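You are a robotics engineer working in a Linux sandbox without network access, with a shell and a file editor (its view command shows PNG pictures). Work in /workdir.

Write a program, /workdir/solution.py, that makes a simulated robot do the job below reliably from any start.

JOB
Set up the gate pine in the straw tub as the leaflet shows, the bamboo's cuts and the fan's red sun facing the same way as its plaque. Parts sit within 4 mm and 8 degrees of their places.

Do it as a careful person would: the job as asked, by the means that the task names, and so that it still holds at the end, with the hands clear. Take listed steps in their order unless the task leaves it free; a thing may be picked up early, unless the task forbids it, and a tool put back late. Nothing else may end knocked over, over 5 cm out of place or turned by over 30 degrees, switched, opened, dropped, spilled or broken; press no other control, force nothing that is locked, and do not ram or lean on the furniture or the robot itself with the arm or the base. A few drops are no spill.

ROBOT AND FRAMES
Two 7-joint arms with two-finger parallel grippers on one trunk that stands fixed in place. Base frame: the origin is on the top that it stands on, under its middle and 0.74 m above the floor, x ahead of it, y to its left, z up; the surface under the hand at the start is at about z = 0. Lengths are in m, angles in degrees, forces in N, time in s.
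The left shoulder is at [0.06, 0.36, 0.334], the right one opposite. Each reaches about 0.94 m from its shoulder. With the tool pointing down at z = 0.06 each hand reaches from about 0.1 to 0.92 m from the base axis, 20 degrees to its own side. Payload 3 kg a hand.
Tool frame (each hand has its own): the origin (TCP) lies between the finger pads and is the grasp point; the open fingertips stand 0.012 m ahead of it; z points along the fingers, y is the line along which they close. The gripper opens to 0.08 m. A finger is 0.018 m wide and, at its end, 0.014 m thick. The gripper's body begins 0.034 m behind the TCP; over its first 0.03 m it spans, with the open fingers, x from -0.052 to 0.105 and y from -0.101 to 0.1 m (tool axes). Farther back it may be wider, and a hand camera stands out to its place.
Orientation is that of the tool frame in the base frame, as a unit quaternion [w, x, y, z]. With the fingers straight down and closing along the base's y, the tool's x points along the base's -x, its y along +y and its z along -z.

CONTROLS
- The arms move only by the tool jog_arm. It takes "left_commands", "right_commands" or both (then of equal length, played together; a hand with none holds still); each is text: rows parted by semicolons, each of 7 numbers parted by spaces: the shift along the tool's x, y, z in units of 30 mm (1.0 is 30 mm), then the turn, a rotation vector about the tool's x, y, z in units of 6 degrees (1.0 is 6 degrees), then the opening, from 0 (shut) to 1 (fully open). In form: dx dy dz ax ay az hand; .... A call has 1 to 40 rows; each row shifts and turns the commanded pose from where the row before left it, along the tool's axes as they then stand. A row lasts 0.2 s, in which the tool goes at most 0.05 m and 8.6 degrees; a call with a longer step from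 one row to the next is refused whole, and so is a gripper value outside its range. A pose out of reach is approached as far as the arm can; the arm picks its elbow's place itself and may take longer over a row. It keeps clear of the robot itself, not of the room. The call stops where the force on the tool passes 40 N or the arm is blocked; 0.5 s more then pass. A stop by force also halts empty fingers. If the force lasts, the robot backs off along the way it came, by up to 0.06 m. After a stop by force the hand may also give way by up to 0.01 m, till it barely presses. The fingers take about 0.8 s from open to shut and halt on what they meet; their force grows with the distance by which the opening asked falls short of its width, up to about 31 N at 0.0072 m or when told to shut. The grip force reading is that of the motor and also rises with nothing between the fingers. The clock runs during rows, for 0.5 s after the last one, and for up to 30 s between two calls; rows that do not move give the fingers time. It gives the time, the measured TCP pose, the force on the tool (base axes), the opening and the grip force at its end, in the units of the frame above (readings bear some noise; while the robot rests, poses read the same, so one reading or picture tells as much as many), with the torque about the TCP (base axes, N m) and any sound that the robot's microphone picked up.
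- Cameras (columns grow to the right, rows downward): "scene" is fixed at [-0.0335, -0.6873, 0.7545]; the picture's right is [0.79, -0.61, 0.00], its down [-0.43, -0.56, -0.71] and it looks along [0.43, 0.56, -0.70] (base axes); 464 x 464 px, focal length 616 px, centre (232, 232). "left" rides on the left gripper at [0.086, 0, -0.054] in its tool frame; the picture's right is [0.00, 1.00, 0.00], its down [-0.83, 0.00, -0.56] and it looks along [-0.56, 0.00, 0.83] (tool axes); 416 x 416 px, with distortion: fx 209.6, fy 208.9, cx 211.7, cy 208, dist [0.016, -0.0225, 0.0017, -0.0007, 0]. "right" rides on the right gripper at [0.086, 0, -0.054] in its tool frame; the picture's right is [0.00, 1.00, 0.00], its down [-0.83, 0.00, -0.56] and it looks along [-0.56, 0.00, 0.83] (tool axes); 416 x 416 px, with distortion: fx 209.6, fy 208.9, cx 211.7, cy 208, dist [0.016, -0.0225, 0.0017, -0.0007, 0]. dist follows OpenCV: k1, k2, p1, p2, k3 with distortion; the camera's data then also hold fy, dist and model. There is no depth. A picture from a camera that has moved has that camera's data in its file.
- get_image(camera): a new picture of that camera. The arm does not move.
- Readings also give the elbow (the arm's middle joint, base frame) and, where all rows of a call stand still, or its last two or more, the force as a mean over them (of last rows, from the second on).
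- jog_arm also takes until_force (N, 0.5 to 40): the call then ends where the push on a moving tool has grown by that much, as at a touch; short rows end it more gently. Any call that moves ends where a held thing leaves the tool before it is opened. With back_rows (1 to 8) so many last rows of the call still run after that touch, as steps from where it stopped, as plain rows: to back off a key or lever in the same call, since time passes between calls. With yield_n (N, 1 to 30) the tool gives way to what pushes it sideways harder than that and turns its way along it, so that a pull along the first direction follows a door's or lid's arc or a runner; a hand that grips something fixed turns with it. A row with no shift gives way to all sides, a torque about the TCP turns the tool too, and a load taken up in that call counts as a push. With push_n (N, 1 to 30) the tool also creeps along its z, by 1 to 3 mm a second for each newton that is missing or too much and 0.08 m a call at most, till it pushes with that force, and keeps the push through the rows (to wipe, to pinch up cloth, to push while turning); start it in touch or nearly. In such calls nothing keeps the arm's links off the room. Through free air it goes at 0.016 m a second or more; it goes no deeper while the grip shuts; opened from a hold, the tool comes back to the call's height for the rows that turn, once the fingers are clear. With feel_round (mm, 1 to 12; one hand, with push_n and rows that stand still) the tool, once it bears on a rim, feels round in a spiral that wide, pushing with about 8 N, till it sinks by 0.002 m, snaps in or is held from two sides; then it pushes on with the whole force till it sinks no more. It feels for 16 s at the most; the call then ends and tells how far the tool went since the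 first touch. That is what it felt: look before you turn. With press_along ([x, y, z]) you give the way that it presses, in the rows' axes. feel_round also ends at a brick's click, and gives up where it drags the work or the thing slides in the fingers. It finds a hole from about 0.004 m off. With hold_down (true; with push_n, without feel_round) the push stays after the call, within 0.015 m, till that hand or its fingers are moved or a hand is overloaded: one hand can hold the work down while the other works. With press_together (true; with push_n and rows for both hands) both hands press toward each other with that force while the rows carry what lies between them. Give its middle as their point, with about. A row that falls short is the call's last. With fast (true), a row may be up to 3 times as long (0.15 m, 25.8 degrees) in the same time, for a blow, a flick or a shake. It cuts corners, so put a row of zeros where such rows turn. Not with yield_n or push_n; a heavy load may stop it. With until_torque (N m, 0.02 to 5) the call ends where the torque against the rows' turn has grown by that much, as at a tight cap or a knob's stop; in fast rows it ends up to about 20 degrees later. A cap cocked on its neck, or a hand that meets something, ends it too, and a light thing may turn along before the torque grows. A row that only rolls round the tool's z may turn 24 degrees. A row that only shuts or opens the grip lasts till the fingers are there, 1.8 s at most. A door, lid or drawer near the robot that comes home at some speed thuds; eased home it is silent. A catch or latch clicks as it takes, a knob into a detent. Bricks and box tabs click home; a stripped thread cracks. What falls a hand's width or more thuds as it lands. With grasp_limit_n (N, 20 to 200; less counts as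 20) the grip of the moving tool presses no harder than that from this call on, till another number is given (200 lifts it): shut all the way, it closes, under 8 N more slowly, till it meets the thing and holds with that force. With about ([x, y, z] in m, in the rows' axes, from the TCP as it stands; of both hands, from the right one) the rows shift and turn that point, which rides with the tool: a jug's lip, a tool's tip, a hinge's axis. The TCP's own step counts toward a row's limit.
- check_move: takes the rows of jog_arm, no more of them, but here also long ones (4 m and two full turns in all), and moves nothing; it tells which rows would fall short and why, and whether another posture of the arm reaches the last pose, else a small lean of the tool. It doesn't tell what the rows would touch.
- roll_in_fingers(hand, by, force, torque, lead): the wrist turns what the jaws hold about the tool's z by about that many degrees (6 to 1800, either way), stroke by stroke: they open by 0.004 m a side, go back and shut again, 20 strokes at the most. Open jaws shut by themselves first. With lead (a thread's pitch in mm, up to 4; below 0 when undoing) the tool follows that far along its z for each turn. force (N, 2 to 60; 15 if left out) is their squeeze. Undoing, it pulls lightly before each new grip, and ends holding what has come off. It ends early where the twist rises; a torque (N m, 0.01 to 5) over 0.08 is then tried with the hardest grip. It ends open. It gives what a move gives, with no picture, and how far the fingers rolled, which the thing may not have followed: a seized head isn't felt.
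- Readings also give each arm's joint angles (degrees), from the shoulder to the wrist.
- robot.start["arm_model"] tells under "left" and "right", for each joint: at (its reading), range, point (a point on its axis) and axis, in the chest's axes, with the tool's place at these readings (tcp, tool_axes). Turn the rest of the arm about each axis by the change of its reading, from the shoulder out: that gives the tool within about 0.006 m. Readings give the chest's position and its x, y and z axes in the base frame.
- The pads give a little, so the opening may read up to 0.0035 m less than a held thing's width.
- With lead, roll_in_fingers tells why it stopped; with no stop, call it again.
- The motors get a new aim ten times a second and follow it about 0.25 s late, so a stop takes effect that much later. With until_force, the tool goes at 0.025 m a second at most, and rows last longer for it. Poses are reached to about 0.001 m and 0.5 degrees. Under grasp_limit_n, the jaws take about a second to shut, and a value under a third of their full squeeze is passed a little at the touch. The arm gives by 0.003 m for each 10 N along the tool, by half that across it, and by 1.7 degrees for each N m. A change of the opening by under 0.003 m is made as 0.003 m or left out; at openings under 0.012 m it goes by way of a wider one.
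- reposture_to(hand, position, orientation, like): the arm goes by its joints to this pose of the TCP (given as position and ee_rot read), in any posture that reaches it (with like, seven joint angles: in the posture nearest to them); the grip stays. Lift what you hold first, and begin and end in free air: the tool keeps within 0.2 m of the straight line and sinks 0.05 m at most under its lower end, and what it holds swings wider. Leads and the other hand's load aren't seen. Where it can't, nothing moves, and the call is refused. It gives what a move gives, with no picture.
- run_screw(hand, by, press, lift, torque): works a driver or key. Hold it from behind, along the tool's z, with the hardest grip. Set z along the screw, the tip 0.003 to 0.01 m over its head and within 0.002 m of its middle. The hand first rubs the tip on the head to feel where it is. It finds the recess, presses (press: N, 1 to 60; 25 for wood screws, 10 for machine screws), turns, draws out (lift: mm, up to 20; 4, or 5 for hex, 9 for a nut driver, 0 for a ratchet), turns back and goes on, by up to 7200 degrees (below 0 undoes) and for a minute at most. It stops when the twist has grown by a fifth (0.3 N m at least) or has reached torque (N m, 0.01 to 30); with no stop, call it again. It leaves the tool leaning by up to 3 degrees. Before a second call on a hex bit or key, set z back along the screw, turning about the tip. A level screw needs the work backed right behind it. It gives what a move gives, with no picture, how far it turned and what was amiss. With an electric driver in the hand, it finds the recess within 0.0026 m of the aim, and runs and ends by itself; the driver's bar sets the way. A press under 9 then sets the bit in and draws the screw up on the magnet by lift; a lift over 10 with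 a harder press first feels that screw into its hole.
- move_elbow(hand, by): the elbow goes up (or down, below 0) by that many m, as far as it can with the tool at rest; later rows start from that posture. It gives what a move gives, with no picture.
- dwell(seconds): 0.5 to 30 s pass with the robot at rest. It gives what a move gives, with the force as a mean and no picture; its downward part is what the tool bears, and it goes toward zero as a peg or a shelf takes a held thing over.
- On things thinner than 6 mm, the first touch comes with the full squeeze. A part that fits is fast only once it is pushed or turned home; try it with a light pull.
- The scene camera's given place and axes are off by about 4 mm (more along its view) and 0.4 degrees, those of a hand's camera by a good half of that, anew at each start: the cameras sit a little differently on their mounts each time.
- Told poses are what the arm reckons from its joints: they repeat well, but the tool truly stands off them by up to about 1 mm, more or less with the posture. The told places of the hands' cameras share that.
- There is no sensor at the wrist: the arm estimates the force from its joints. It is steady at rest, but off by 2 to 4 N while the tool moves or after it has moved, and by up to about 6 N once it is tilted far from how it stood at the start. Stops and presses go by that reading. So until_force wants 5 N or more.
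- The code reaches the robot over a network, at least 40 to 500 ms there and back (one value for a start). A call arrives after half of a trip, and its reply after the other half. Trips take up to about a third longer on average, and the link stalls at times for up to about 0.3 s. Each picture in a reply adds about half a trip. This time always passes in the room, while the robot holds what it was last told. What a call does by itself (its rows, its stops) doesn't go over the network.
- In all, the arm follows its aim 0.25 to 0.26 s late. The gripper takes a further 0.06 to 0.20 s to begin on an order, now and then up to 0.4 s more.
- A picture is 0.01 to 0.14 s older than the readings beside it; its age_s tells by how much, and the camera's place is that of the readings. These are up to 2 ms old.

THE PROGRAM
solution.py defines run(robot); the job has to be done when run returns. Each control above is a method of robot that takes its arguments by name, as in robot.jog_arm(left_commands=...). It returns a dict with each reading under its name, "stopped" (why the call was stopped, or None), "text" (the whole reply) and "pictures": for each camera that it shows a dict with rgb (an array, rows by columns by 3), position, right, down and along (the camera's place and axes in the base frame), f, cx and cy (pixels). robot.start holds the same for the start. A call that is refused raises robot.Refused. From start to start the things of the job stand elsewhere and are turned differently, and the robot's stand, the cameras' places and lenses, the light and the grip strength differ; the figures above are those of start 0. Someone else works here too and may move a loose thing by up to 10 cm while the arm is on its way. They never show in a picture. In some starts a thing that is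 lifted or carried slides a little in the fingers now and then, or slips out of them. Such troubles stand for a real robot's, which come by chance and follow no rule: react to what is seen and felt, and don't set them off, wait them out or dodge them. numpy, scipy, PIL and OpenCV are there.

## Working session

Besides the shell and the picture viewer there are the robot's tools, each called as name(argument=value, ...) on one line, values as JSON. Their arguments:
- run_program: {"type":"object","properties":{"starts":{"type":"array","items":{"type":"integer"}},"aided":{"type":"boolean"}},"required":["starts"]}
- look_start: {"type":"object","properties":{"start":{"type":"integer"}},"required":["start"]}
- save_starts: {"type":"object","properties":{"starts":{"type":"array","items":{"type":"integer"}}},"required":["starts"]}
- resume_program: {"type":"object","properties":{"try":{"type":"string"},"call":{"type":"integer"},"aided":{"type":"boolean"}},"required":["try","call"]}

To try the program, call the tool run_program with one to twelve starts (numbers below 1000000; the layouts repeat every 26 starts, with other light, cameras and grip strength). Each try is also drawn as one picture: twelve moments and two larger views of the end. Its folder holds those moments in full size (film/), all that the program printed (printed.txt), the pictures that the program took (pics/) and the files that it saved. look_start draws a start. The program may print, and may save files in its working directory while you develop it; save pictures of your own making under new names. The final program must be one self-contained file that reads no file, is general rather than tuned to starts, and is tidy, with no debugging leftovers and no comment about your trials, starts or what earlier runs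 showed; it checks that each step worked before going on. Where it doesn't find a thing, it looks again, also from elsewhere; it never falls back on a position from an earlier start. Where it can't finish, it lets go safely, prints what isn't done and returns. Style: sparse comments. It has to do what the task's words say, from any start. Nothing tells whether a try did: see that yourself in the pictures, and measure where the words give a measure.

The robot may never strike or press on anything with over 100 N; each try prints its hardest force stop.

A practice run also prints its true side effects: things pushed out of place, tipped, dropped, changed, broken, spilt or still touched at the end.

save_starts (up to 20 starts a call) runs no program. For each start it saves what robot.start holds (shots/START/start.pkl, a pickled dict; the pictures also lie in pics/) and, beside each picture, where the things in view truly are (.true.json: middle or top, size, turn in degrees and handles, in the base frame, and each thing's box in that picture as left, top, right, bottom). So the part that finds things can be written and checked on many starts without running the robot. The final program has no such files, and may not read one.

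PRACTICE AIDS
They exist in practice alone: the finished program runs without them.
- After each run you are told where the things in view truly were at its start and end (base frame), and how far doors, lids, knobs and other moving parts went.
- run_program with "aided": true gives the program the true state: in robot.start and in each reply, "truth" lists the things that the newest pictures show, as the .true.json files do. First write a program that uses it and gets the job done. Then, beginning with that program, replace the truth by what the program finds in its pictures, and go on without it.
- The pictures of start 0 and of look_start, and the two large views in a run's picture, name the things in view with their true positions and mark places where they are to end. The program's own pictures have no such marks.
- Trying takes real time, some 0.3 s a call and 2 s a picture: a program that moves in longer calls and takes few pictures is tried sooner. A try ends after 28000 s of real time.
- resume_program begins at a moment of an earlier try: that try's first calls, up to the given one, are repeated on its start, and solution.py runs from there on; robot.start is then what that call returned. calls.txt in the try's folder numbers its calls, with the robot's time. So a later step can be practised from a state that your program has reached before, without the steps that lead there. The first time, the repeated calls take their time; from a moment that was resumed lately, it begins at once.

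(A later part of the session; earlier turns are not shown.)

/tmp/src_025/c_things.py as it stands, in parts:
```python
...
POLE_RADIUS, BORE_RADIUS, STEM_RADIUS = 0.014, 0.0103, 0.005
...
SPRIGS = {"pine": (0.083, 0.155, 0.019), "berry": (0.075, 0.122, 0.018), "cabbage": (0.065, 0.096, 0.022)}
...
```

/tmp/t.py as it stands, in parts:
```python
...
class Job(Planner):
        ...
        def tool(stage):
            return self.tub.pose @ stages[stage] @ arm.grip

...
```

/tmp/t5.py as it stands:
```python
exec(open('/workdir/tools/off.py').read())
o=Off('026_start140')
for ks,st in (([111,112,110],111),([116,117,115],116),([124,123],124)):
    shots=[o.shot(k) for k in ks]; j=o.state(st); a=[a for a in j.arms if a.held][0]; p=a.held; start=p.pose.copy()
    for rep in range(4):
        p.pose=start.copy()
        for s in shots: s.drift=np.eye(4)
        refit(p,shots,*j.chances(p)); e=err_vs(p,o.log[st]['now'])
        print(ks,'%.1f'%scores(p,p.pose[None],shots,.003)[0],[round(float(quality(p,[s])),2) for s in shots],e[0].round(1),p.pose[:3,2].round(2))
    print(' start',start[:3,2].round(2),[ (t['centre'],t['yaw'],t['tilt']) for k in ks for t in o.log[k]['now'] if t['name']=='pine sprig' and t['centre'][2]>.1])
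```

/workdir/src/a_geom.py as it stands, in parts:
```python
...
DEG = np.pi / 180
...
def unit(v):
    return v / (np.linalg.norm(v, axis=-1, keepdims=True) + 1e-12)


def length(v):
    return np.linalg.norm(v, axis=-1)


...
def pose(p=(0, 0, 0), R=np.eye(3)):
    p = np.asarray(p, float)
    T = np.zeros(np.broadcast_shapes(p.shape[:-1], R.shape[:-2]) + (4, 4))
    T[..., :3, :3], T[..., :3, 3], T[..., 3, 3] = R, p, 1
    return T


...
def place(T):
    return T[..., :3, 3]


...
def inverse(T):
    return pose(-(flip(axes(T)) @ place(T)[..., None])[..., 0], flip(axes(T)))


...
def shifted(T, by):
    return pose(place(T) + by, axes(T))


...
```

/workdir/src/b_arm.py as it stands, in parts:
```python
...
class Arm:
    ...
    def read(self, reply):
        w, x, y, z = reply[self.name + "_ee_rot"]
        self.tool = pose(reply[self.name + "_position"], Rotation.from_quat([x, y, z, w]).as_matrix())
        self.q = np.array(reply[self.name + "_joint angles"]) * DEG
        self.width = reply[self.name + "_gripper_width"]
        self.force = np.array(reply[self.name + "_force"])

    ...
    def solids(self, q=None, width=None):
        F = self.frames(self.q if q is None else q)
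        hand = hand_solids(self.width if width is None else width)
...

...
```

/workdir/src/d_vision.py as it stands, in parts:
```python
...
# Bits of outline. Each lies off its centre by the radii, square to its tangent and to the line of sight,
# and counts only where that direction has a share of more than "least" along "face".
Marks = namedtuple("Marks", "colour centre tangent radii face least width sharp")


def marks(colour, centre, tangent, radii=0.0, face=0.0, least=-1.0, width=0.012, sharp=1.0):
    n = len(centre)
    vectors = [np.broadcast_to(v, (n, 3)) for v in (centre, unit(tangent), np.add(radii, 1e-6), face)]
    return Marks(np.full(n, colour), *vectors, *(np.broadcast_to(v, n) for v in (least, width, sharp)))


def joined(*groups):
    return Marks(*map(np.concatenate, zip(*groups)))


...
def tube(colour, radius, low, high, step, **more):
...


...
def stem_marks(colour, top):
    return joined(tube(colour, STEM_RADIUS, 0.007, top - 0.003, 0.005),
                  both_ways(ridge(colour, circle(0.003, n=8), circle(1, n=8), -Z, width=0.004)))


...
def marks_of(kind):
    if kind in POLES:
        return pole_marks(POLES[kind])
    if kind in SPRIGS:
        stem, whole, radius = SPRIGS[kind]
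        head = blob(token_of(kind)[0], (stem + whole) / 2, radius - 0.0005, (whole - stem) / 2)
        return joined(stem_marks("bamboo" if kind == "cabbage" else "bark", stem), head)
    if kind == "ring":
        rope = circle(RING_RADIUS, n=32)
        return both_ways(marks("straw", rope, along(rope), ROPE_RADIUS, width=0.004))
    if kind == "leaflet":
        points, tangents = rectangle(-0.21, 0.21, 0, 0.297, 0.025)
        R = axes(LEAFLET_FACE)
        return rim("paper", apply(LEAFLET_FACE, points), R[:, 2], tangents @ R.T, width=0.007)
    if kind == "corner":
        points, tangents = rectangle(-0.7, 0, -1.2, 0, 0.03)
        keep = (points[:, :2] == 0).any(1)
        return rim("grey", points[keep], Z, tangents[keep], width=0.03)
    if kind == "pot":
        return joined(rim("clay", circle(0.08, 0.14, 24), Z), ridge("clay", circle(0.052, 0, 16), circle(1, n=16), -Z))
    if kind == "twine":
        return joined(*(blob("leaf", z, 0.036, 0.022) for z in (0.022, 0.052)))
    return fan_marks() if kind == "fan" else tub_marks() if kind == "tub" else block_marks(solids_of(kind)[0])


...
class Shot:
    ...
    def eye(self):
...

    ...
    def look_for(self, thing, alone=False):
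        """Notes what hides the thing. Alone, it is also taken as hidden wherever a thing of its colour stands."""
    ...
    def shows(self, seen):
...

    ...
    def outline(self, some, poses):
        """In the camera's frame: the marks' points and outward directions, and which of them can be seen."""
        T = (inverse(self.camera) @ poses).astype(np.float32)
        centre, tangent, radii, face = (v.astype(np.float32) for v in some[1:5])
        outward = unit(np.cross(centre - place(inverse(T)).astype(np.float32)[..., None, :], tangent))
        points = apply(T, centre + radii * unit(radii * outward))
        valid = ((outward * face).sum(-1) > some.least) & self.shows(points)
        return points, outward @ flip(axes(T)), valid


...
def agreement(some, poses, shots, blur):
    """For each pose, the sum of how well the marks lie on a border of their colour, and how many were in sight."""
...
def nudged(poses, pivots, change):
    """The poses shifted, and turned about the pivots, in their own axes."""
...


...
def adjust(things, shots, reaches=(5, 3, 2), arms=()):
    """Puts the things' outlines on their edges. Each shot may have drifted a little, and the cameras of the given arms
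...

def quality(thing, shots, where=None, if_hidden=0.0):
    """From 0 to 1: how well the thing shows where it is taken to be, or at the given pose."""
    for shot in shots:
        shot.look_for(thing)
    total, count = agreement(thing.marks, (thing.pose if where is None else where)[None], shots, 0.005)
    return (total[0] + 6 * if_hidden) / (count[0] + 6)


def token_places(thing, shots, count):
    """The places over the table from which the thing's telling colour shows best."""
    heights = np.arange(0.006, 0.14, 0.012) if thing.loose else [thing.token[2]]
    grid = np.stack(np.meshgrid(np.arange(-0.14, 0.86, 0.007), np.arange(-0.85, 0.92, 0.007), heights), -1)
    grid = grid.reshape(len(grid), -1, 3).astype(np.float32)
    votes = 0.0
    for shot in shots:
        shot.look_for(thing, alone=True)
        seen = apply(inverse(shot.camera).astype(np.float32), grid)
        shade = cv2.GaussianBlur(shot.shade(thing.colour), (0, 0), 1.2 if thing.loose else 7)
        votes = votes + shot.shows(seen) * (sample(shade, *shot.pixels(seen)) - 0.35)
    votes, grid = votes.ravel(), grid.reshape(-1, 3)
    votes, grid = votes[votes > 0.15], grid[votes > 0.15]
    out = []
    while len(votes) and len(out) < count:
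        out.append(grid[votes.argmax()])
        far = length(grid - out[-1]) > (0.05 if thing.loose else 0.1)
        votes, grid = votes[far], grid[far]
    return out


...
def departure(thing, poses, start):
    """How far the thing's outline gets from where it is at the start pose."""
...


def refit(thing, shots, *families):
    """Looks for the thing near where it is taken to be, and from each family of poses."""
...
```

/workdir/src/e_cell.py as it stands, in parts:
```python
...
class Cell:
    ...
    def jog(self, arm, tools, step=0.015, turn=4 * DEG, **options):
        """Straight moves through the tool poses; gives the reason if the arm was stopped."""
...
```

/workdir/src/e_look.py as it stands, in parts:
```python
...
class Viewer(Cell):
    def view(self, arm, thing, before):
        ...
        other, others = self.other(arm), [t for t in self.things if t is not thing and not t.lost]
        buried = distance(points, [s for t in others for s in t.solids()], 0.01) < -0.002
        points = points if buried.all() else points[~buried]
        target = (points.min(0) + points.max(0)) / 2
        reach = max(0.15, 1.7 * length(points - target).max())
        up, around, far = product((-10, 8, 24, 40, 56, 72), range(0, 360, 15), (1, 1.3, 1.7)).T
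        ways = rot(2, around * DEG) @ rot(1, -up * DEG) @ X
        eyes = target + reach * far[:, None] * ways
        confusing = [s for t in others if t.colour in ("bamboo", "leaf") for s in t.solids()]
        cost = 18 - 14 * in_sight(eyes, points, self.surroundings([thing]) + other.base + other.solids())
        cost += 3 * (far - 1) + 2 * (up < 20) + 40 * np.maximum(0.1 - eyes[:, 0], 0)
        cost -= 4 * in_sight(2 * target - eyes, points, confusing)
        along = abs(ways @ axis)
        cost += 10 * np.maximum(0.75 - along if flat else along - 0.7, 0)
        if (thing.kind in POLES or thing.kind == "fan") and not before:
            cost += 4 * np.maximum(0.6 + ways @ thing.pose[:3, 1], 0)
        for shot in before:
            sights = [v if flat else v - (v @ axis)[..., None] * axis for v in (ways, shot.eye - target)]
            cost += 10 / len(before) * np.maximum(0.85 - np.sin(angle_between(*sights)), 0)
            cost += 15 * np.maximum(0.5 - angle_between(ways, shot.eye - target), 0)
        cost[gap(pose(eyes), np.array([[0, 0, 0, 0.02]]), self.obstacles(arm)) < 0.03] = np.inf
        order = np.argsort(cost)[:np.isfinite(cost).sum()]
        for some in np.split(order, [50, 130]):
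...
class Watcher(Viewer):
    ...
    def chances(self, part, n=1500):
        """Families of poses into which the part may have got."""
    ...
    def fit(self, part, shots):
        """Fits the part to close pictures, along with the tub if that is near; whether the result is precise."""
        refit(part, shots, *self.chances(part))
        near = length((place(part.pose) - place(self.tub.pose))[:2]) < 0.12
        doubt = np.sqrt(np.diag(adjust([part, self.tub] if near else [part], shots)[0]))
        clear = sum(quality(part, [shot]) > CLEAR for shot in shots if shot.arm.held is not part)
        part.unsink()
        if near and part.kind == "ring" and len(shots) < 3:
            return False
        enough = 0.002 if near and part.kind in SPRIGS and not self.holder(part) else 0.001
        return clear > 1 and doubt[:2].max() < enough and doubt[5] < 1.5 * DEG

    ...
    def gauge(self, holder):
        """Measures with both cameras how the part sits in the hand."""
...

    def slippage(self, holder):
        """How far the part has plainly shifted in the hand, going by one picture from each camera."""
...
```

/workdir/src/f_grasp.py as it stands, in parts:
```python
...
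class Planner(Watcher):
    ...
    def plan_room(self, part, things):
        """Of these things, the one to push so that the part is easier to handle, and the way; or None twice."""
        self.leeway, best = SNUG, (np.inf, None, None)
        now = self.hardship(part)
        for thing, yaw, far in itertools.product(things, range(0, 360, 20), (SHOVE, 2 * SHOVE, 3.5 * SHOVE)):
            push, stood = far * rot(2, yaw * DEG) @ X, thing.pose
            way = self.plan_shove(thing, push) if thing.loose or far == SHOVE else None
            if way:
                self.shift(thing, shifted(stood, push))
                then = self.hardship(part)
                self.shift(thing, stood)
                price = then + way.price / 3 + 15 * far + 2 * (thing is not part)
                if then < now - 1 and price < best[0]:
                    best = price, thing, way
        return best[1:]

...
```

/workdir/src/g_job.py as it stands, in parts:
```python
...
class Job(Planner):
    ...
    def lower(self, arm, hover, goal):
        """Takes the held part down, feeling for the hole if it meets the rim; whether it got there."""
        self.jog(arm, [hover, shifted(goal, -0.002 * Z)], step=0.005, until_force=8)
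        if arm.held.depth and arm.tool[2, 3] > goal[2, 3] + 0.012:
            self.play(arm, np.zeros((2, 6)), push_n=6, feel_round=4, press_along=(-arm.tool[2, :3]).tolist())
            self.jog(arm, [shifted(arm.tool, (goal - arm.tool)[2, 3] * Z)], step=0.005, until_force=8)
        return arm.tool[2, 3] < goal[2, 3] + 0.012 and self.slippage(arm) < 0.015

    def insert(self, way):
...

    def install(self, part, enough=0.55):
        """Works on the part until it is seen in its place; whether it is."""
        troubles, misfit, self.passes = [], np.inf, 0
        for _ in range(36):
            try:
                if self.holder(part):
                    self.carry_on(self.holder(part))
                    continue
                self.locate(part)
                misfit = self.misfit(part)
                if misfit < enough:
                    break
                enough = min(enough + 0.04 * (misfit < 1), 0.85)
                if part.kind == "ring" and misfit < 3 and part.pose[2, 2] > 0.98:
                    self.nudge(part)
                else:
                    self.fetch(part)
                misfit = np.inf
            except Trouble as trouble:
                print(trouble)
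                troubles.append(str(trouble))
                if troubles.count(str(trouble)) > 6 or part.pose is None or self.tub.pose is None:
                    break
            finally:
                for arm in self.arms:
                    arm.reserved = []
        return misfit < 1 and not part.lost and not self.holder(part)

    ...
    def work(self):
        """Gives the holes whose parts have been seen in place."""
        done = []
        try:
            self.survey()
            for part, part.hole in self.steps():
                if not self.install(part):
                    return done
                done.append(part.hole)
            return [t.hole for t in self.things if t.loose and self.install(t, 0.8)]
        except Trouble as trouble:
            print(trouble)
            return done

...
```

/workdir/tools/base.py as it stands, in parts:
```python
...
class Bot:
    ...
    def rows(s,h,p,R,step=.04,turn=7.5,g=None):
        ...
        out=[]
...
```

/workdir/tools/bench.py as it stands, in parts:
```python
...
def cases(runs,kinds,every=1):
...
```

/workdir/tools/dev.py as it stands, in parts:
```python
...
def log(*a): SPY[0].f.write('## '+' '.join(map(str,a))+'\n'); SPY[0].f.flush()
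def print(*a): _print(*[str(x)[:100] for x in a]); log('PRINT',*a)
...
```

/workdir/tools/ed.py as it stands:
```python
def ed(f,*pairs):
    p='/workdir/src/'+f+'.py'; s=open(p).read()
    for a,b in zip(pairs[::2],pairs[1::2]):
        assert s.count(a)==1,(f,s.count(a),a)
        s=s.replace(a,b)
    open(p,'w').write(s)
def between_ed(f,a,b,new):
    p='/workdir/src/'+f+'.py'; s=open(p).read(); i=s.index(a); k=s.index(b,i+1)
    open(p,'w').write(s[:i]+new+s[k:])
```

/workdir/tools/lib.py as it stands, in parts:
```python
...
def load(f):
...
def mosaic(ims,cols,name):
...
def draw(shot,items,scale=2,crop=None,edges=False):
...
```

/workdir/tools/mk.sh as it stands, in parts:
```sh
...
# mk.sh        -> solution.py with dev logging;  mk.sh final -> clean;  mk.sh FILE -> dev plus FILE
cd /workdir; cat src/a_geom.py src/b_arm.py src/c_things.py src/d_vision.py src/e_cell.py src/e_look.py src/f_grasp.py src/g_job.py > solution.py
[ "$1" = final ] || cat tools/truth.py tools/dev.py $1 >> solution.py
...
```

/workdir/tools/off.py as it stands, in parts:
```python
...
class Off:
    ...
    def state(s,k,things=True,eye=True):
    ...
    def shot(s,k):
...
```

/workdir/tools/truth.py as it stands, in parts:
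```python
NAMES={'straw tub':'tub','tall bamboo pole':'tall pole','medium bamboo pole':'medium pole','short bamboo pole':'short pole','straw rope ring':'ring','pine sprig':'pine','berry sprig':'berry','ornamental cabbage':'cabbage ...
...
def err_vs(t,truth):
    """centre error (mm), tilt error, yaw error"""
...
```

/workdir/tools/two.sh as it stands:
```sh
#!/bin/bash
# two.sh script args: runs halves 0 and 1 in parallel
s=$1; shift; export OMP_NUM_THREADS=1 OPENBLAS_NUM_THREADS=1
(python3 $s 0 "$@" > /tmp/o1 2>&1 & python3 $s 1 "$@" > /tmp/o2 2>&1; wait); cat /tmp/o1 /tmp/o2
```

```bash
cd /workdir; cat > /tmp/e6.py <<'EOF'
exec(open('/workdir/tools/ed.py').read())
ed('d_vision','''# and counts only where that direction has a share of more than "least" along "face".
Marks = namedtuple("Marks", "colour centre tangent radii face least width sharp")


def marks(colour, centre, tangent, radii=0.0, face=0.0, least=-1.0, width=0.012, sharp=1.0):''','''# and counts only where that direction has a share of more than "least" along "face",
# and the line of sight one of less than "steep" along the thing's z.
Marks = namedtuple("Marks", "colour centre tangent radii face least width sharp steep")


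def marks(colour, centre, tangent, radii=0.0, face=0.0, least=-1.0, width=0.012, sharp=1.0):''',
'for v in (least, width, sharp)))','for v in (least, width, sharp, 2.0)))',
'tube(colour, STEM_RADIUS, 0.007','tube(colour, STEM_RADIUS - 0.0006, 0.007',
'''        return joined(stem_marks("bamboo" if kind == "cabbage" else "bark", stem), head)''',
'''        stalk = stem_marks("bamboo" if kind == "cabbage" else "bark", stem)
        below = (stem + whole) / 2 - stalk.centre[:, 2]
        return joined(stalk._replace(steep=np.sqrt(np.maximum(1 - (radius / below) ** 2, 0))), head)''',
'''        outward = unit(np.cross(centre - place(inverse(T)).astype(np.float32)[..., None, :], tangent))
''','''        sight = centre - place(inverse(T)).astype(np.float32)[..., None, :]
        outward = unit(np.cross(sight, tangent))
''','''> some.least) & self.shows(points)''','''> some.least) & (-sight[..., 2] < some.steep * length(sight)) & self.shows(points)''')
EOF
python3 /tmp/e6.py; python3 /tmp/t5.py | grep -v start; time tools/two.sh tools/bench.py "['pine','berry','cabbage','fan']" 1
```

```text
[111, 112, 110] 30.7 [0.56, 0.63, 0.32] [-0.6  1.6  2.2] [-0.18  0.15  0.97]
[111, 112, 110] 35.0 [0.58, 0.65, 0.39] [-1.1  1.7  5. ] [-0.17  0.14  0.97]
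[111, 112, 110] 35.2 [0.58, 0.66, 0.4] [-1.   1.5  5. ] [-0.17  0.14  0.97]
[111, 112, 110] 31.0 [0.51, 0.7, 0.26] [ 0.9 -0.3  2. ] [-0.12  0.08  0.99]
[116, 117, 115] 56.8 [0.71, 0.66, 0.69] [ 0.1 -0.4  0.9] [0.12 0.07 0.99]
[116, 117, 115] 56.3 [0.7, 0.66, 0.74] [-0.1 -0.   0.2] [0.12 0.07 0.99]
[116, 117, 115] 51.3 [0.75, 0.63, 0.66] [-0.5 -0.3  1.5] [0.09 0.08 0.99]
[116, 117, 115] 57.4 [0.72, 0.66, 0.72] [-0.  -0.2  0.2] [0.11 0.07 0.99]
[124, 123] 28.8 [0.73, 0.55] [-2.3  3.2 -0.5] [ 0.04 -0.04  1.  ]
[124, 123] 28.9 [0.74, 0.56] [-2.8  3.2  0.2] [ 0.05 -0.05  1.  ]
[124, 123] 30.5 [0.71, 0.55] [-1.1  2.1 -0.8] [ 0.06 -0.05  1.  ]
[124, 123] 30.4 [0.72, 0.55] [-3.8  4.2 -0. ] [ 0.07 -0.07  1.  ]
114 bad 0 cpu each 1.42
026_start138 pine [104, 105, 103] [6.9 7.4 8.3]
026_start140 fan [157, 156] [2.4 3.6 1.4]
026_start142 berry [154, 155, 153] [19.1 18.4  8.1]
026_start160 pine [136, 137, 135] [10.9 10.2  0.7]
144 bad 9 cpu each 1.43
real	3m40.254s
user	6m29.984s
sys	0m2.050s
```

```bash
cd /workdir; cat > /tmp/t7.py <<'EOF'
exec(open('/workdir/tools/bench.py').read())
rng=np.random.default_rng(1); ims=[]
for run,kind,K in(('138','pine',104),('160','pine',136),('142','berry',154)):
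  for name,ks,j,a,p,shots in cases(['/workdir/runs/026_start'+run],[kind]):
    if ks[0]!=K: continue
    good=p.pose.copy(); now=shots[0].e['now']; print(run,'good',err_vs(p,now),good[:3,2].round(2),[(t['tilt']) for t in now if NAMES.get(t['name'])==kind])
    for rep in range(2):
        p.pose=nudged(a.tool,0*Z,rng.normal(size=6)*[.005,.002,.005,.12,.2,.12])@inverse(a.tool)@good
        for s in shots: s.drift=np.eye(4)
        refit(p,shots,*j.chances(p)); d=np.sqrt(np.diag(adjust([p],shots)[0])); print(err_vs(p,now),p.pose[:3,2].round(2),(d[:3]*1000).round(1),[quality(p,[s]).round(2) for s in shots])
    if run!='142': ims+=[draw(s,[(p,good,(0,255,0)),(p,p.pose,(255,0,0))],crop=330) for s in shots]
mosaic(ims,3,'fit')
EOF
python3 /tmp/t7.py
```

```text
138 good (array([-1.66995329, -0.63835335,  0.33625023]), np.float64(0.6813364610785371), 0) [-0.62  0.51  0.59] [53, 90]
(array([-7.73468418,  0.67513214, 11.16850982]), np.float64(2.1575467006994984), 0) [-0.62  0.54  0.57] [0.6 0.8 1. ] [np.float64(0.49), np.float64(0.23), np.float64(0.59)]
(array([-6.95922189,  1.3522969 ,  9.14678585]), np.float64(2.4361177440933304), 0) [-0.62  0.54  0.57] [0.5 0.9 1.3] [np.float64(0.48), np.float64(0.32), np.float64(0.61)]
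160 good (array([ 0.02743897, -0.01760504,  0.74338391]), np.float64(-0.20542405641020767), 0) [-0.01  0.01  1.  ] [1, 0]
(array([ 0.03145039, -0.44257747,  2.17210265]), np.float64(-0.21397682910106386), 0) [-0.    0.01  1.  ] [0.6 0.7 0.9] [np.float64(0.33), np.float64(0.67), np.float64(0.49)]
(array([ 0.1522365 , -0.30139124,  1.86853414]), np.float64(-0.17505546210783796), 0) [-0.    0.01  1.  ] [0.6 0.8 0.9] [np.float64(0.33), np.float64(0.68), np.float64(0.51)]
142 good (array([ 0.50066902, -2.23029115, -0.28322237]), np.float64(-0.3968195501410712), 0) [ 0.08 -0.43  0.9 ] [26]
(array([-0.03806519, -1.22957145,  2.06505521]), np.float64(0.004003707467134632), 0) [ 0.07 -0.43  0.9 ] [0.5 0.7 0.5] [np.float64(0.65), np.float64(0.75), np.float64(0.8)]
(array([ 2.61289849, -8.91709016, -1.62065901]), np.float64(-11.177366078804935), 0) [ 0.01 -0.26  0.97] [0.7 0.6 0.4] [np.float64(0.63), np.float64(0.73), np.float64(0.8)]
```

View /workdir/view/fit.png

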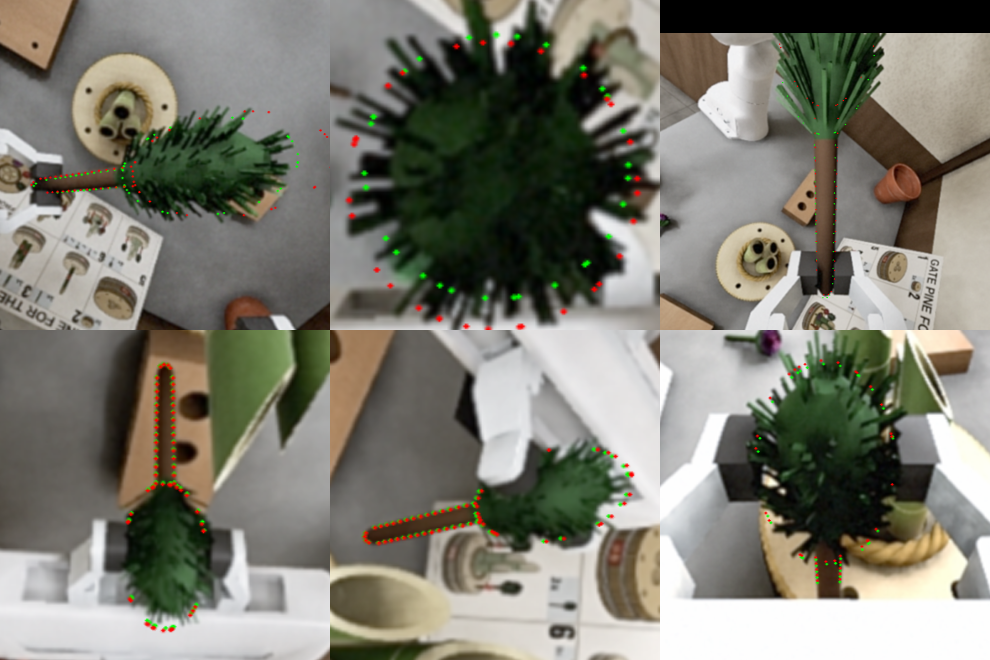

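```bash
cd /workdir; cat > /tmp/e7.py <<'EOF'
exec(open('/workdir/tools/ed.py').read())
ed('e_look','''        confusing = [s for t in others if t.colour in ("bamboo", "leaf") for s in t.solids()]
''','''        alike = ("bamboo", "leaf", "wood") if thing.kind in SPRIGS else ("bamboo", "leaf")
        confusing = [s for t in others if t.colour in alike for s in t.solids()]
''','''        cost += 10 * np.maximum(0.75 - along if flat else along - 0.7, 0)
''','''        cost += 10 * np.maximum(0.75 - along, 0) if flat else np.interp(along, (0.7, 0.87, 1), (0, 1.7, 10))
''')
EOF
python3 /tmp/e7.py; cat > tools/bench2.py <<'EOF'
# slip check: false alarms and misses
exec(open('/workdir/tools/off.py').read())
import re
rng=np.random.default_rng(2); rows=[]
for d in (sorted(glob.glob('/workdir/runs/026*'))+sorted(glob.glob('/workdir/runs/025*')))[int(sys.argv[1])::2]:
    o=Off(d.split('/')[-1])
    for k,e in enumerate(o.log[:-1]):
        if not(e['tag'].endswith('slippage') and e['arm']=='left'): continue
        shots=[o.shot(k),o.shot(k+1)]; j=o.state(k); a=[a for a in j.arms if a.held][0]; p=a.held; good=p.pose.copy(); er=err_vs(p,e['now'])
        if er is None or length(er[0])>5: continue
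        for rep in range(2):
            was=good if not rep else good@pose(-rng.uniform(.02,.04)*Z) if rng.random()<.6 and p.kind!='ring' else nudged(a.tool,0*Z,np.array([0,0,0,0,rng.choice([-.4,.4]),0]))@inverse(a.tool)@good
            p.pose=was; refit(p,shots,*j.chances(p))
            for s in shots: s.look_for(p)
            tot,cnt=agreement(p.marks,np.array([was,p.pose]),shots,.005); q=tot/(cnt+6)
            rows.append((d[-3:],k,p.kind,'insert' in e['tag'],rep,departure(p,p.pose,was),departure(p,good,was),*q,*tot,*cnt))
pickle.dump(rows,open('/tmp/slip%s.pkl'%sys.argv[1],'wb'))
EOF
time tools/two.sh tools/bench2.py; cat > /tmp/t9.py <<'EOF'
import pickle,numpy as np
R=pickle.load(open('/tmp/slip0.pkl','rb'))+pickle.load(open('/tmp/slip1.pkl','rb'))
A=np.array([r[3:] for r in R],float); ins,rep,dep,true,q0,q1,t0,t1,c0,c1=A.T
big=dep>np.where(ins,.015,.004); should=true>np.where(ins,.017,.006)
for name,al in dict(now=q1>np.maximum(q0+.15,.36),**{'gain%d'%g:(q1>np.maximum(q0+.15,.36))&((t1-.3*c1)-(t0-.3*c0)>g) for g in(6,10,14,18,25)}).items():
    print(name,'false',(al&big)[rep==0].sum(),'of',(rep==0).sum(),'missed',(~(al&big))[(rep==1)&should].sum(),'of',((rep==1)&should).sum())
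for r in R:
    if r[4]==0 and r[8]>max(r[7]+.15,.36) and r[5]>.004: print(r[:4],np.round(r[5:],3))
EOF
python3 /tmp/t9.py
```

```text
now false 6 of 271 missed 34 of 271
gain6 false 6 of 271 missed 34 of 271
gain10 false 6 of 271 missed 36 of 271
gain14 false 4 of 271 missed 42 of 271
gain18 false 3 of 271 missed 59 of 271
gain25 false 1 of 271 missed 98 of 271
('124', 54, 'medium pole', True) [2.4000e-02 0.0000e+00 6.7800e-01 8.4600e-01 3.3214e+01 4.9076e+01
 4.3000e+01 5.2000e+01]
('141', 107, 'fan', True) [3.2000e-02 0.0000e+00 3.8700e-01 5.4400e-01 2.1279e+01 4.4609e+01
 4.9000e+01 7.6000e+01]
('125', 181, 'pine', True) [1.2000e-02 0.0000e+00 3.7600e-01 5.3500e-01 2.2190e+01 2.9421e+01
 5.3000e+01 4.9000e+01]
('128', 88, 'pine', False) [6.0000e-03 0.0000e+00 5.0400e-01 6.9100e-01 5.3410e+01 7.0484e+01
 1.0000e+02 9.6000e+01]
('128', 117, 'pine', True) [7.0000e-03 0.0000e+00 4.5500e-01 6.1800e-01 3.1364e+01 4.3903e+01
 6.3000e+01 6.5000e+01]
('122', 115, 'pine', True) [1.1000e-02 0.0000e+00 3.3300e-01 5.4500e-01 2.5330e+01 4.0342e+01
 7.0000e+01 6.8000e+01]
('140', 90, 'pine', True) [2.1000e-02 0.0000e+00 4.3300e-01 6.1200e-01 3.3789e+01 4.7145e+01
 7.2000e+01 7.1000e+01]
('140', 107, 'pine', True) [2.1000e-02 0.0000e+00 2.7400e-01 7.1000e-01 1.2607e+01 3.1945e+01
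 4.0000e+01 3.9000e+01]
('120', 45, 'short pole', False) [2.6000e-02 0.0000e+00 3.6700e-01 5.9600e-01 4.8459e+01 7.7443e+01
 1.2600e+02 1.2400e+02]
('120', 68, 'short pole', True) [1.4000e-02 0.0000e+00 4.3200e-01 6.0500e-01 3.7576e+01 5.2653e+01
 8.1000e+01 8.1000e+01]
real	4m28.941s
user	8m43.736s
sys	0m4.075s
```

```bash
cd /workdir; cat > /tmp/e8.py <<'EOF'
exec(open('/workdir/tools/ed.py').read())
ed('g_job','''        return arm.tool[2, 3] < goal[2, 3] + 0.012 and self.slippage(arm) < 0.015
''','''        if arm.tool[2, 3] > goal[2, 3] + 0.012:
            return False
        expected = part.pose
        if self.slippage(arm) > 0.015:
            with suppress(Blocked):
                self.gauge(arm)
        return departure(part, part.pose, expected) < 0.015
''','''        self.jog(arm, [hover, shifted(goal, -0.002 * Z)], step=0.005, until_force=8)
        if arm.held.depth and''','''        part = arm.held
        self.jog(arm, [hover, shifted(goal, -0.002 * Z)], step=0.005, until_force=8)
        if part.depth and''','def install(self, part, enough=0.55):','def install(self, part, enough):',
'if not self.install(part):','if not self.install(part, 0.42 if part.kind == "ring" else 0.55):')
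ed('f_grasp','2 * (thing is not part)','4 * (thing is not part)')
EOF
python3 /tmp/e8.py; grep "^##" runs/026_start138/spy.txt | cut -c4-170 | awk '/===== medium/{p=1} /===== ring/{p=0} p' | head -34; echo; grep "^##" runs/026_start142/spy.txt | cut -c4-170 | awk '/slipped/{p=1} /===== fan/{p=0} p' | head -40
```

```text
===== medium pole medium pole t=463
fit medium pole [46, 47] ok q [0.76, 0.6] sd [0.76, 0.59, 0.52] 0.6 e[-0.3, -2.8, 0.8] t0.3 y-0.1 tub 
plan_pick medium pole medium pole left price 3.6 at [-3.0, -2.0, 129.0] lean 64 w28 cpu 2
NEWS leaflet e[6.5, -15.9, -0.5] t0.0 y-1.2 !!!
NEWS pine e[0.4, 1.9, 1.7] t6.3 y0.0 !!!
plan_place left price 2.7 at [-3.0, -2.0, 129.0] lean 64 w28 
insert
PRINT no view of the medium pole
plan_place left price 5.6 at [-3.0, -2.0, 129.0] lean 64 w28 
insert
fit medium pole [53, 54, 52] ok q [0.55, 0.84, 0.52] sd [0.47, 0.48, 0.31] 0.8 e[-0.9, -0.4, -0.2] t-0.4 y-1.2 tub e[-2.1, 1.0, -0.5] t0.0 y-0.4
gauge 3.2
plan_place None again
PRINT the left arm has no way down with the medium pole
plan_place None 
plan_handover ('right price 0.0 at [4.0, 1.0, 84.0] lean 77 w28', np.float64(7.7)) cpu 2
hand_over
fit medium pole [57, 58, 56] ok q [0.67, 0.76, 0.42] sd [0.48, 0.45, 0.32] 0.4 e[-1.0, 1.1, 1.0] t-0.6 y0.4 tub 
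gauge 2.8
slippage 0.0 e[-0.1, 1.1, 1.0] t-0.6 y0.4
plan_place None 
plan_handover ('left price 0.0 at [-2.0, -3.0, 151.0] lean 64 w28', np.float64(6.2)) cpu 2
hand_over
fit medium pole [63, 64, 62] ok q [0.76, 0.62, 0.39] sd [0.47, 0.41, 0.39] 0.6 e[-0.5, -1.2, 1.7] t-0.4 y-0.2 tub e[0.8, -8.5, -0.5] t0.0 y-11.5 !!!
gauge 4.0
slippage 0.0 e[-0.5, -1.2, 1.8] t-0.4 y-0.2
NEWS tub e[-0.7, 3.4, -0.5] t0.0 y-0.1
plan_place left price 1.0 at [-4.0, -1.0, 151.0] lean 64 w28 
insert
NEWS pine e[-0.1, 1.8, 1.7] t6.3 y0.0 !!!
fit medium pole [69, 70, 68] ok q [0.76, 0.81, 0.42] sd [0.44, 0.48, 0.35] 0.7 e[-1.3, -0.4, 0.3] t0.4 y-0.1 tub e[-1.8, 0.9, -0.5] t0.0 y-0.5
gauge 3.3
plan_place left price 1.1 at [-1.0, -3.0, 151.0] lean 64 w28 again
slippage 0.0 e[-1.4, 0.1, 0.4] t0.2 y-0.5

PRINT the pine slipped out of the right hand
overview
NEWS pine e[0.3, -3.0, 5.1] t5.2 y0.0 !!!
find pine q0.80 e[-0.2, -1.1, 2.6] t-0.7 y0.0
fit pine [92, 93] ok q [0.77, 0.79] sd [0.71, 0.49, 0.57] 0.0 e[-0.4, -1.5, 1.0] t0.0 y0.0 tub 
plan_pick pine right pine None cpu 16
plan_pick pine right pine None cpu 17
SHOVE ('pine', 'right', np.float64(14.0), array([ 0.506, -0.098,  0.03 ]), array([-0.035,  0.061,  0.   ]))
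NEWS pine e[0.1, -2.3, 0.9] t-0.1 y0.0
fit pine [95, 96] ok q [0.72, 0.62] sd [0.82, 0.57, 0.55] 0.0 e[0.4, -2.0, 0.8] t-0.5 y0.0 tub e[-0.7, -1.6, -0.5] t0.0 y-0.1
plan_pick pine right pine right price 9.1 at [2.0, -0.0, 120.0] lean 67 w54 cpu 18
PRINT the right arm did not get through: stopped in row 6 (right hand): the held thing left the tool; the commanded pose is now the measured one
plan_place right price 0.5 at [-0.0, 2.0, 119.0] lean 67 w50 
insert
NEWS pine e[3.5, 3.4, 5.1] t5.2 y0.0 !!!
fit pine [100, 101, 99] ok q [0.8, 0.65, 0.71] sd [0.42, 0.36, 0.32] 0.0 e[1.4, -2.0, 1.2] t-0.1 y0.0 tub e[0.9, -1.6, -0.5] t0.0 y0.2
gauge 41.1
plan_place right price 0.5 at [7.0, 3.0, 103.0] lean 51 w42 again
NOJOG
plan_place right price 0.5 at [7.0, 3.0, 103.0] lean 51 w42 
insert
fit pine [104, 105, 103] ok q [0.71, 0.52, 0.75] sd [0.42, 0.37, 0.32] 0.0 e[1.0, -2.5, 1.1] t0.2 y0.0 tub e[0.7, -2.3, -0.5] t0.0 y0.3
gauge 1.4
plan_place right price 0.5 at [7.0, 2.0, 103.0] lean 50 w41 again
slippage 0.0 e[1.9, -2.5, 0.1] t-0.6 y0.0
fit pine [109, 110] NO q [0.49, 0.33] sd [0.68, 0.82, 0.66] 0.0 e[-0.5, -1.4, 3.0] t-0.5 y0.0 tub e[-0.3, -1.6, -0.5] t0.0 y-0.0
fit pine [109, 110, 111] NO q [0.48, 0.35, 0.36] sd [0.65, 0.7, 0.95] 0.0 e[-0.5, -1.2, 3.7] t-0.0 y0.0 tub e[-0.4, -1.6, -0.5] t0.0 y0.0
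fit pine [109, 110, 111, 112] ok q [0.52, 0.39, 0.41, 0.4] sd [0.58, 0.71, 0.81] 0.0 e[-0.4, -1.4, -0.2] t-0.3 y0.0 tub e[-0.4, -1.7, -0.5] t0.0 y0.0
misfit pine 0.06 [ 0.7 -0.5  0.3] 0.2
===== pine left pine t=1070
NEWS pine e[1.3, -1.8, 5.2] t5.2 y0.0 !!!
fit pine [113, 114] ok q [0.74, 0.57] sd [0.48, 0.63, 0.65] 0.0 e[0.8, -1.1, 0.1] t0.1 y0.0 tub 
plan_pick pine left pine right price 7.4 at [1.0, 1.0, 120.0] lean 42 w38 cpu 10
plan_place right price 0.6 at [-0.0, 1.0, 122.0] lean 42 w39 
insert
fit pine [118, 119, 117] ok q [0.75, 0.79, 0.57] sd [0.43, 0.41, 0.32] 0.0 e[2.7, -0.3, 1.6] t0.2 y0.0 tub e[1.4, -1.3, -0.5] t0.0 y0.1
gauge 3.5
plan_place right price 0.6 at [-2.0, 1.0, 119.0] lean 42 w38 again
slippage 0.0 e[2.3, -0.5, 1.1] t-0.8 y0.0
fit pine [123, 124] ok q [0.57, 0.45] sd [0.96, 0.87, 0.81] 0.0 e[-0.3, -2.0, 0.3] t1.8 y0.0 tub e[0.2, -2.1, -0.5] t0.0 y-0.2
```

```bash
cd /workdir; cat > /tmp/t10.py <<'EOF'
exec(open('/workdir/tools/off.py').read())
import re
rows=[]
for d in sorted(glob.glob('/workdir/runs/026*'))[int(sys.argv[1])::2]:
    o=Off(d.split('/')[-1])
    for l in open(d+'/spy.txt'):
        m=re.match(r'## fit (.*?) (\[.*?\]) .* tub e\[(.*?)\] t\S+ y(\S+)',l)
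        if not m: continue
        ks=eval(m[2]); e=eval(m[3]); y=float(m[4])
        if not('hand_over' in o.log[ks[0]]['tag'] or abs(y)>.9 or length(np.array(e))>3.2): continue
        shots=[o.shot(k) for k in ks]; j=o.state(max(ks)); tub=j.tub
        for s in shots: s.look_for(tub)
        t,c=agreement(tub.marks,tub.pose[None],shots,.005); sd=np.sqrt(np.diag(adjust([tub],shots)[0]))
        print(d[-3:],m[1],ks,'H' if 'hand_over' in o.log[ks[0]]['tag'] else ' ',e[:2],y,'cnt %d/%d'%(t[0],c[0]),'sd %.1f %.1f'%(sd[:2].max()*1000,sd[5]/DEG),'far %.2f'%min(length(s.eye-place(tub.pose)) for s in shots))
EOF
tools/two.sh /tmp/t10.py
```

```text
118 short pole [37, 38, 36] H (1.3, -0.5) -0.3 cnt 107/140 sd 0.8 0.3 far 0.42
118 berry [146, 147, 145] H (3.0, 0.1) -1.0 cnt 28/40 sd 1.2 0.7 far 0.54
130 short pole [33, 34, 32] H (1.6, -2.3) 0.1 cnt 15/22 sd 2.4 2.0 far 0.45
130 ring [64, 65, 63] H (1.8, -1.9) -0.1 cnt 60/68 sd 1.1 0.3 far 0.46
139 ring [76, 77, 75]   (-3.2, -1.7) -0.1 cnt 112/148 sd 0.6 0.2 far 0.34
139 ring [81, 82]   (-3.1, -1.0) -0.3 cnt 131/165 sd 0.4 0.1 far 0.27
139 ring [81, 82, 83]   (-3.2, -0.6) -0.4 cnt 187/231 sd 0.4 0.1 far 0.27
141 ring [57, 58, 56] H (-1.3, 0.2) -0.1 cnt 78/100 sd 0.9 0.3 far 0.45
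143 ring [73, 74, 72] H (0.5, -1.0) -0.7 cnt 112/165 sd 0.7 0.2 far 0.46
143 cabbage [144, 145, 143] H (0.4, -0.7) -0.6 cnt 35/44 sd 0.8 0.7 far 0.54
138 short pole [33, 34, 32] H (-0.9, 1.4) -0.4 cnt 75/112 sd 0.9 0.3 far 0.46
138 medium pole [63, 64, 62] H (0.8, -8.5) -11.5 cnt 2/8 sd 2.0 3.3 far 0.54
138 ring [81, 82, 80] H (-0.2, -1.2) 0.1 cnt 43/69 sd 1.0 0.4 far 0.45
138 pine [104, 105, 103] H (-0.8, -0.9) -0.3 cnt 136/229 sd 0.6 0.2 far 0.54
138 cabbage [146, 147, 145] H (0.2, -2.1) 3.6 cnt 10/14 sd 3.4 2.8 far 0.42
140 short pole [37, 38, 36] H (0.4, -1.3) 1.7 cnt 6/11 sd 2.8 2.2 far 0.42
140 ring [68, 69, 67] H (0.1, 0.1) 0.5 cnt 49/64 sd 0.9 0.3 far 0.47
140 pine [98, 99, 97] H (0.4, -1.4) 0.3 cnt 85/139 sd 0.6 0.3 far 0.56
140 pine [139, 140, 138] H (0.1, -0.6) 0.4 cnt 111/189 sd 0.6 0.2 far 0.55
140 ring [229, 230]   (-1.2, -0.6) 1.0 cnt 43/72 sd 0.6 0.3 far 0.25
142 short pole [33, 34, 32] H (1.4, -0.7) 0.1 cnt 99/131 sd 0.7 0.3 far 0.45
142 ring [63, 64, 62] H (1.1, -1.4) 0.6 cnt 18/27 sd 1.1 0.7 far 0.47
160 short pole [71, 72, 70] H (-0.7, -3.2) -2.1 cnt 19/28 sd 2.9 2.4 far 0.41
160 ring [101, 102, 100] H (0.2, -2.4) 0.1 cnt 70/92 sd 0.9 0.3 far 0.46
160 berry [179, 180, 178] H (-0.9, -2.2) 0.2 cnt 31/62 sd 1.1 0.5 far 0.54
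160 berry [200, 201, 199]   (-1.8, -2.9) 0.0 cnt 46/65 sd 0.7 0.3 far 0.29
```

```bash
cd /workdir; cat > /tmp/e9.py <<'EOF'
exec(open('/workdir/tools/ed.py').read())
between_ed('d_vision','def quality(','def token_places(','''def tally(thing, shots, where=None):
    """The agreement of the thing where it is taken to be, or at the given pose."""
    for shot in shots:
        shot.look_for(thing)
    total, count = agreement(thing.marks, (thing.pose if where is None else where)[None], shots, 0.005)
    return total[0], count[0]


def quality(thing, shots, where=None, if_hidden=0.0):
    """From 0 to 1: how well the thing shows."""
    total, count = tally(thing, shots, where)
    return (total + 6 * if_hidden) / (count + 6)


''')
ed('e_look','''        doubt = np.sqrt(np.diag(adjust([part, self.tub] if near else [part], shots)[0]))''',
'''        both = near and tally(self.tub, shots)[0] > 36
        doubt = np.sqrt(np.diag(adjust([part, self.tub] if both else [part], shots)[0]))''','along with the tub if that is near;','along with the tub if that is near and in sight;')
EOF
python3 /tmp/e9.py; grep "^##" runs/026_start160/spy.txt | cut -c4-150 | awk '/===== tall/{p=1} /===== (medium|short)/{p=0} p' | head -44; for s in 122 142 143 160; do grep -B2 "slipped out" runs/026_start$s/spy.txt | grep -v "^##" | cut -c1-230; done
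```

```text
===== tall pole tall pole t=141
fit tall pole [16, 17] ok q [0.57, 0.62] sd [0.59, 0.87, 0.4] 0.6 e[-0.8, -0.3, 0.7] t0.4 y0.5 tub 
plan_pick tall pole tall pole left price 1.8 at [0.0, 0.0, 204.0] lean 50 w28 cpu 1
PRINT the tall pole slipped out of the left hand
overview
find tall pole q0.38 e[2.1, -1.8, -7.6] t2.8 y-138.8 !!!
fit tall pole [27, 28] NO q [0.54, 0.58] sd [0.68, 0.53, 0.96] 4.6 e[-1.7, -3.3, 48.9] t0.6 y112.6 !!! tub 
fit tall pole [27, 28, 29] NO q [0.6, 0.48, 0.37] sd [0.53, 0.53, 0.59] 1.6 e[-1.9, -2.8, 39.5] t0.1 y101.1 !!! tub 
fit tall pole [27, 28, 29, 30] ok q [0.59, 0.49, 0.37, 0.31] sd [0.5, 0.44, 0.5] 1.3 e[-2.2, -2.9, 39.8] t0.1 y101.0 !!! tub 
plan_pick tall pole tall pole left price 0.8 at [0.0, 0.0, 184.0] lean 25 w28 cpu 2
PRINT the tall pole has moved
fit tall pole [32, 33] NO q [0.37, 0.5] sd [0.63, 0.65, 0.64] 2.2 e[-0.2, -1.1, 40.9] t1.3 y53.6 !!! tub 
fit tall pole [32, 33, 34] NO q [0.35, 0.43, 0.41] sd [0.54, 0.54, 0.56] 2.0 e[-0.2, -1.8, 41.4] t0.8 y57.8 !!! tub 
fit tall pole [32, 33, 34, 35] ok q [0.34, 0.51, 0.41, 0.47] sd [0.47, 0.45, 0.44] 1.4 e[-0.7, -1.6, 42.8] t0.6 y55.7 !!! tub 
plan_pick tall pole tall pole left price 0.8 at [0.0, 0.0, 184.0] lean 25 w28 cpu 2
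PRINT the tall pole has moved
fit tall pole [37, 38] NO q [0.38, 0.54] sd [0.75, 0.62, 0.67] 2.0 e[-3.2, -3.0, 39.0] t3.4 y44.8 !!! tub 
fit tall pole [37, 38, 39] NO q [0.41, 0.45, 0.54] sd [0.54, 0.49, 0.62] 2.3 e[-1.6, -3.6, 37.3] t0.7 y35.5 !!! tub 
fit tall pole [37, 38, 39, 40] NO q [0.4, 0.45, 0.53, 0.42] sd [0.46, 0.46, 0.56] 1.9 e[-2.2, -3.4, 37.1] t0.2 y40.7 !!! tub 
fit tall pole [37, 38, 39, 40, 41] NO q [0.41, 0.54, 0.54, 0.41, 0.31] sd [0.4, 0.44, 0.41] 1.7 e[-1.5, -3.1, 35.5] t0.3 y47.7 !!! tub 
plan_pick tall pole tall pole left price 1.0 at [0.0, 0.0, 184.0] lean 38 w28 cpu 2
PRINT the tall pole has moved
fit tall pole [43, 44] NO q [0.44, 0.35] sd [0.72, 0.62, 0.67] 2.2 e[0.5, 2.8, 36.6] t0.8 y97.0 !!! tub 
fit tall pole [43, 44, 45] NO q [0.46, 0.35, 0.53] sd [0.53, 0.53, 0.44] 1.6 e[-1.8, -1.3, 38.9] t1.3 y102.2 !!! tub 
fit tall pole [43, 44, 45, 46] ok q [0.36, 0.34, 0.48, 0.37] sd [0.45, 0.44, 0.37] 1.3 e[-1.7, -0.9, 34.9] t0.8 y91.8 !!! tub 
plan_pick tall pole tall pole left price 1.0 at [4.0, -1.0, 164.0] lean 64 w28 cpu 2
plan_place left price 0.6 at [4.0, -1.0, 163.0] lean 64 w28 
insert
fit tall pole [50, 51, 49] NO q [0.39, 0.56, 0.25] sd [0.51, 0.6, 0.56] 1.8 e[-0.9, -0.6, 20.4] t-0.3 y60.3 !!! tub e[-0.8, -0.2, -0.5] t0.0 y0.0
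fit tall pole [50, 51, 52, 49] ok q [0.56, 0.73, 0.54, 0.4] sd [0.48, 0.48, 0.43] 1.3 e[-1.5, -0.2, -7.1] t-0.1 y22.8 !!! tub e[-0.8, -0.2, -0.5] t
gauge 45.7
plan_place left price 2.9 at [2.0, 3.0, 205.0] lean 65 w28 again
NOJOG
plan_place left price 2.9 at [2.0, 3.0, 205.0] lean 65 w28 
insert
fit tall pole [55, 56, 54] ok q [0.68, 0.81, 0.34] sd [0.42, 0.44, 0.26] 0.6 e[-1.0, -0.5, 0.9] t-0.6 y-0.0 tub e[-1.4, -0.8, -0.5] t0.0 y-0.0
gauge 10.3
plan_place left price 4.6 at [0.0, 4.0, 197.0] lean 65 w28 again
NOJOG
plan_place left price 4.6 at [0.0, 4.0, 197.0] lean 65 w28 
insert
fit tall pole [59, 60, 58] ok q [0.73, 0.78, 0.22] sd [0.42, 0.47, 0.26] 0.6 e[-0.8, -1.0, 1.7] t0.2 y0.1 tub e[-1.1, -0.9, -0.5] t0.0 y-0.1
gauge 0.5
plan_place left price 5.0 at [0.0, 4.0, 197.0] lean 65 w28 again
140 reposture_to {'hand': 'right', 'like': [11, 5, 24, 106, -25, 112, -10]} t=299.2 p=[0.4689, -0.1937, 0.3901] q=[12, 5, 23, 106, -25, 112, -10] w=0.0274 F=[-0.3, 1.1, 1.1]  
141 reposture_to {'hand': 'right', 'like': [-5, -41, -14, 131, 8, 113, -2]} t=299.9 p=[0.4691, -0.1935, 0.3903] q=[12, 5, 23, 106, -25, 112, -11] w=0.0 F=[-0.2, 1.2, 1.1]  stopped (right hand): the held thing left the tool; the co
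357 jog_arm {'right_commands': '2 rows'} t=777.3 p=[0.4943, 0.0272, 0.0213] q=[57, 46, -17, 97, 15, 62, 8] w=0.0573 F=[-1.1, 0.1, 2.3]  
358 jog_arm {'right_commands': '10 rows'} t=779.6 p=[0.493, 0.0285, 0.072] q=[58, 41, -19, 99, 14, 65, 8] w=0.0 F=[-2.2, -1.2, -0.2]  stopped in row 8 (right hand): the held thing left the tool; the commanded pose is now the measu
536 reposture_to {'hand': 'right', 'like': [-12, -3, 36, 146, -22, 92, -126]} t=1188.3 p=[0.3285, -0.276, 0.173] q=[-17, -2, 41, 147, -9, 79, -127] w=0.0 F=[-0.4, 2.1, 0.3]  stopped (right hand): the held thing left the tool; the 
76 jog_arm {'left_commands': '2 rows'} t=178.3 p=[0.394, 0.2462, 0.2124] q=[56, 7, -50, 134, 26, 90, 15] w=0.0269 F=[-0.7, 1.0, 3.7]  
77 jog_arm {'left_commands': '8 rows'} t=179.8 p=[0.3931, 0.2475, 0.249] q=[56, 1, -50, 133, 22, 93, 20] w=0.0 F=[-2.1, -2.4, 1.0]  stopped in row 5 (left hand): the held thing left the tool; the commanded pose is now the measured
```

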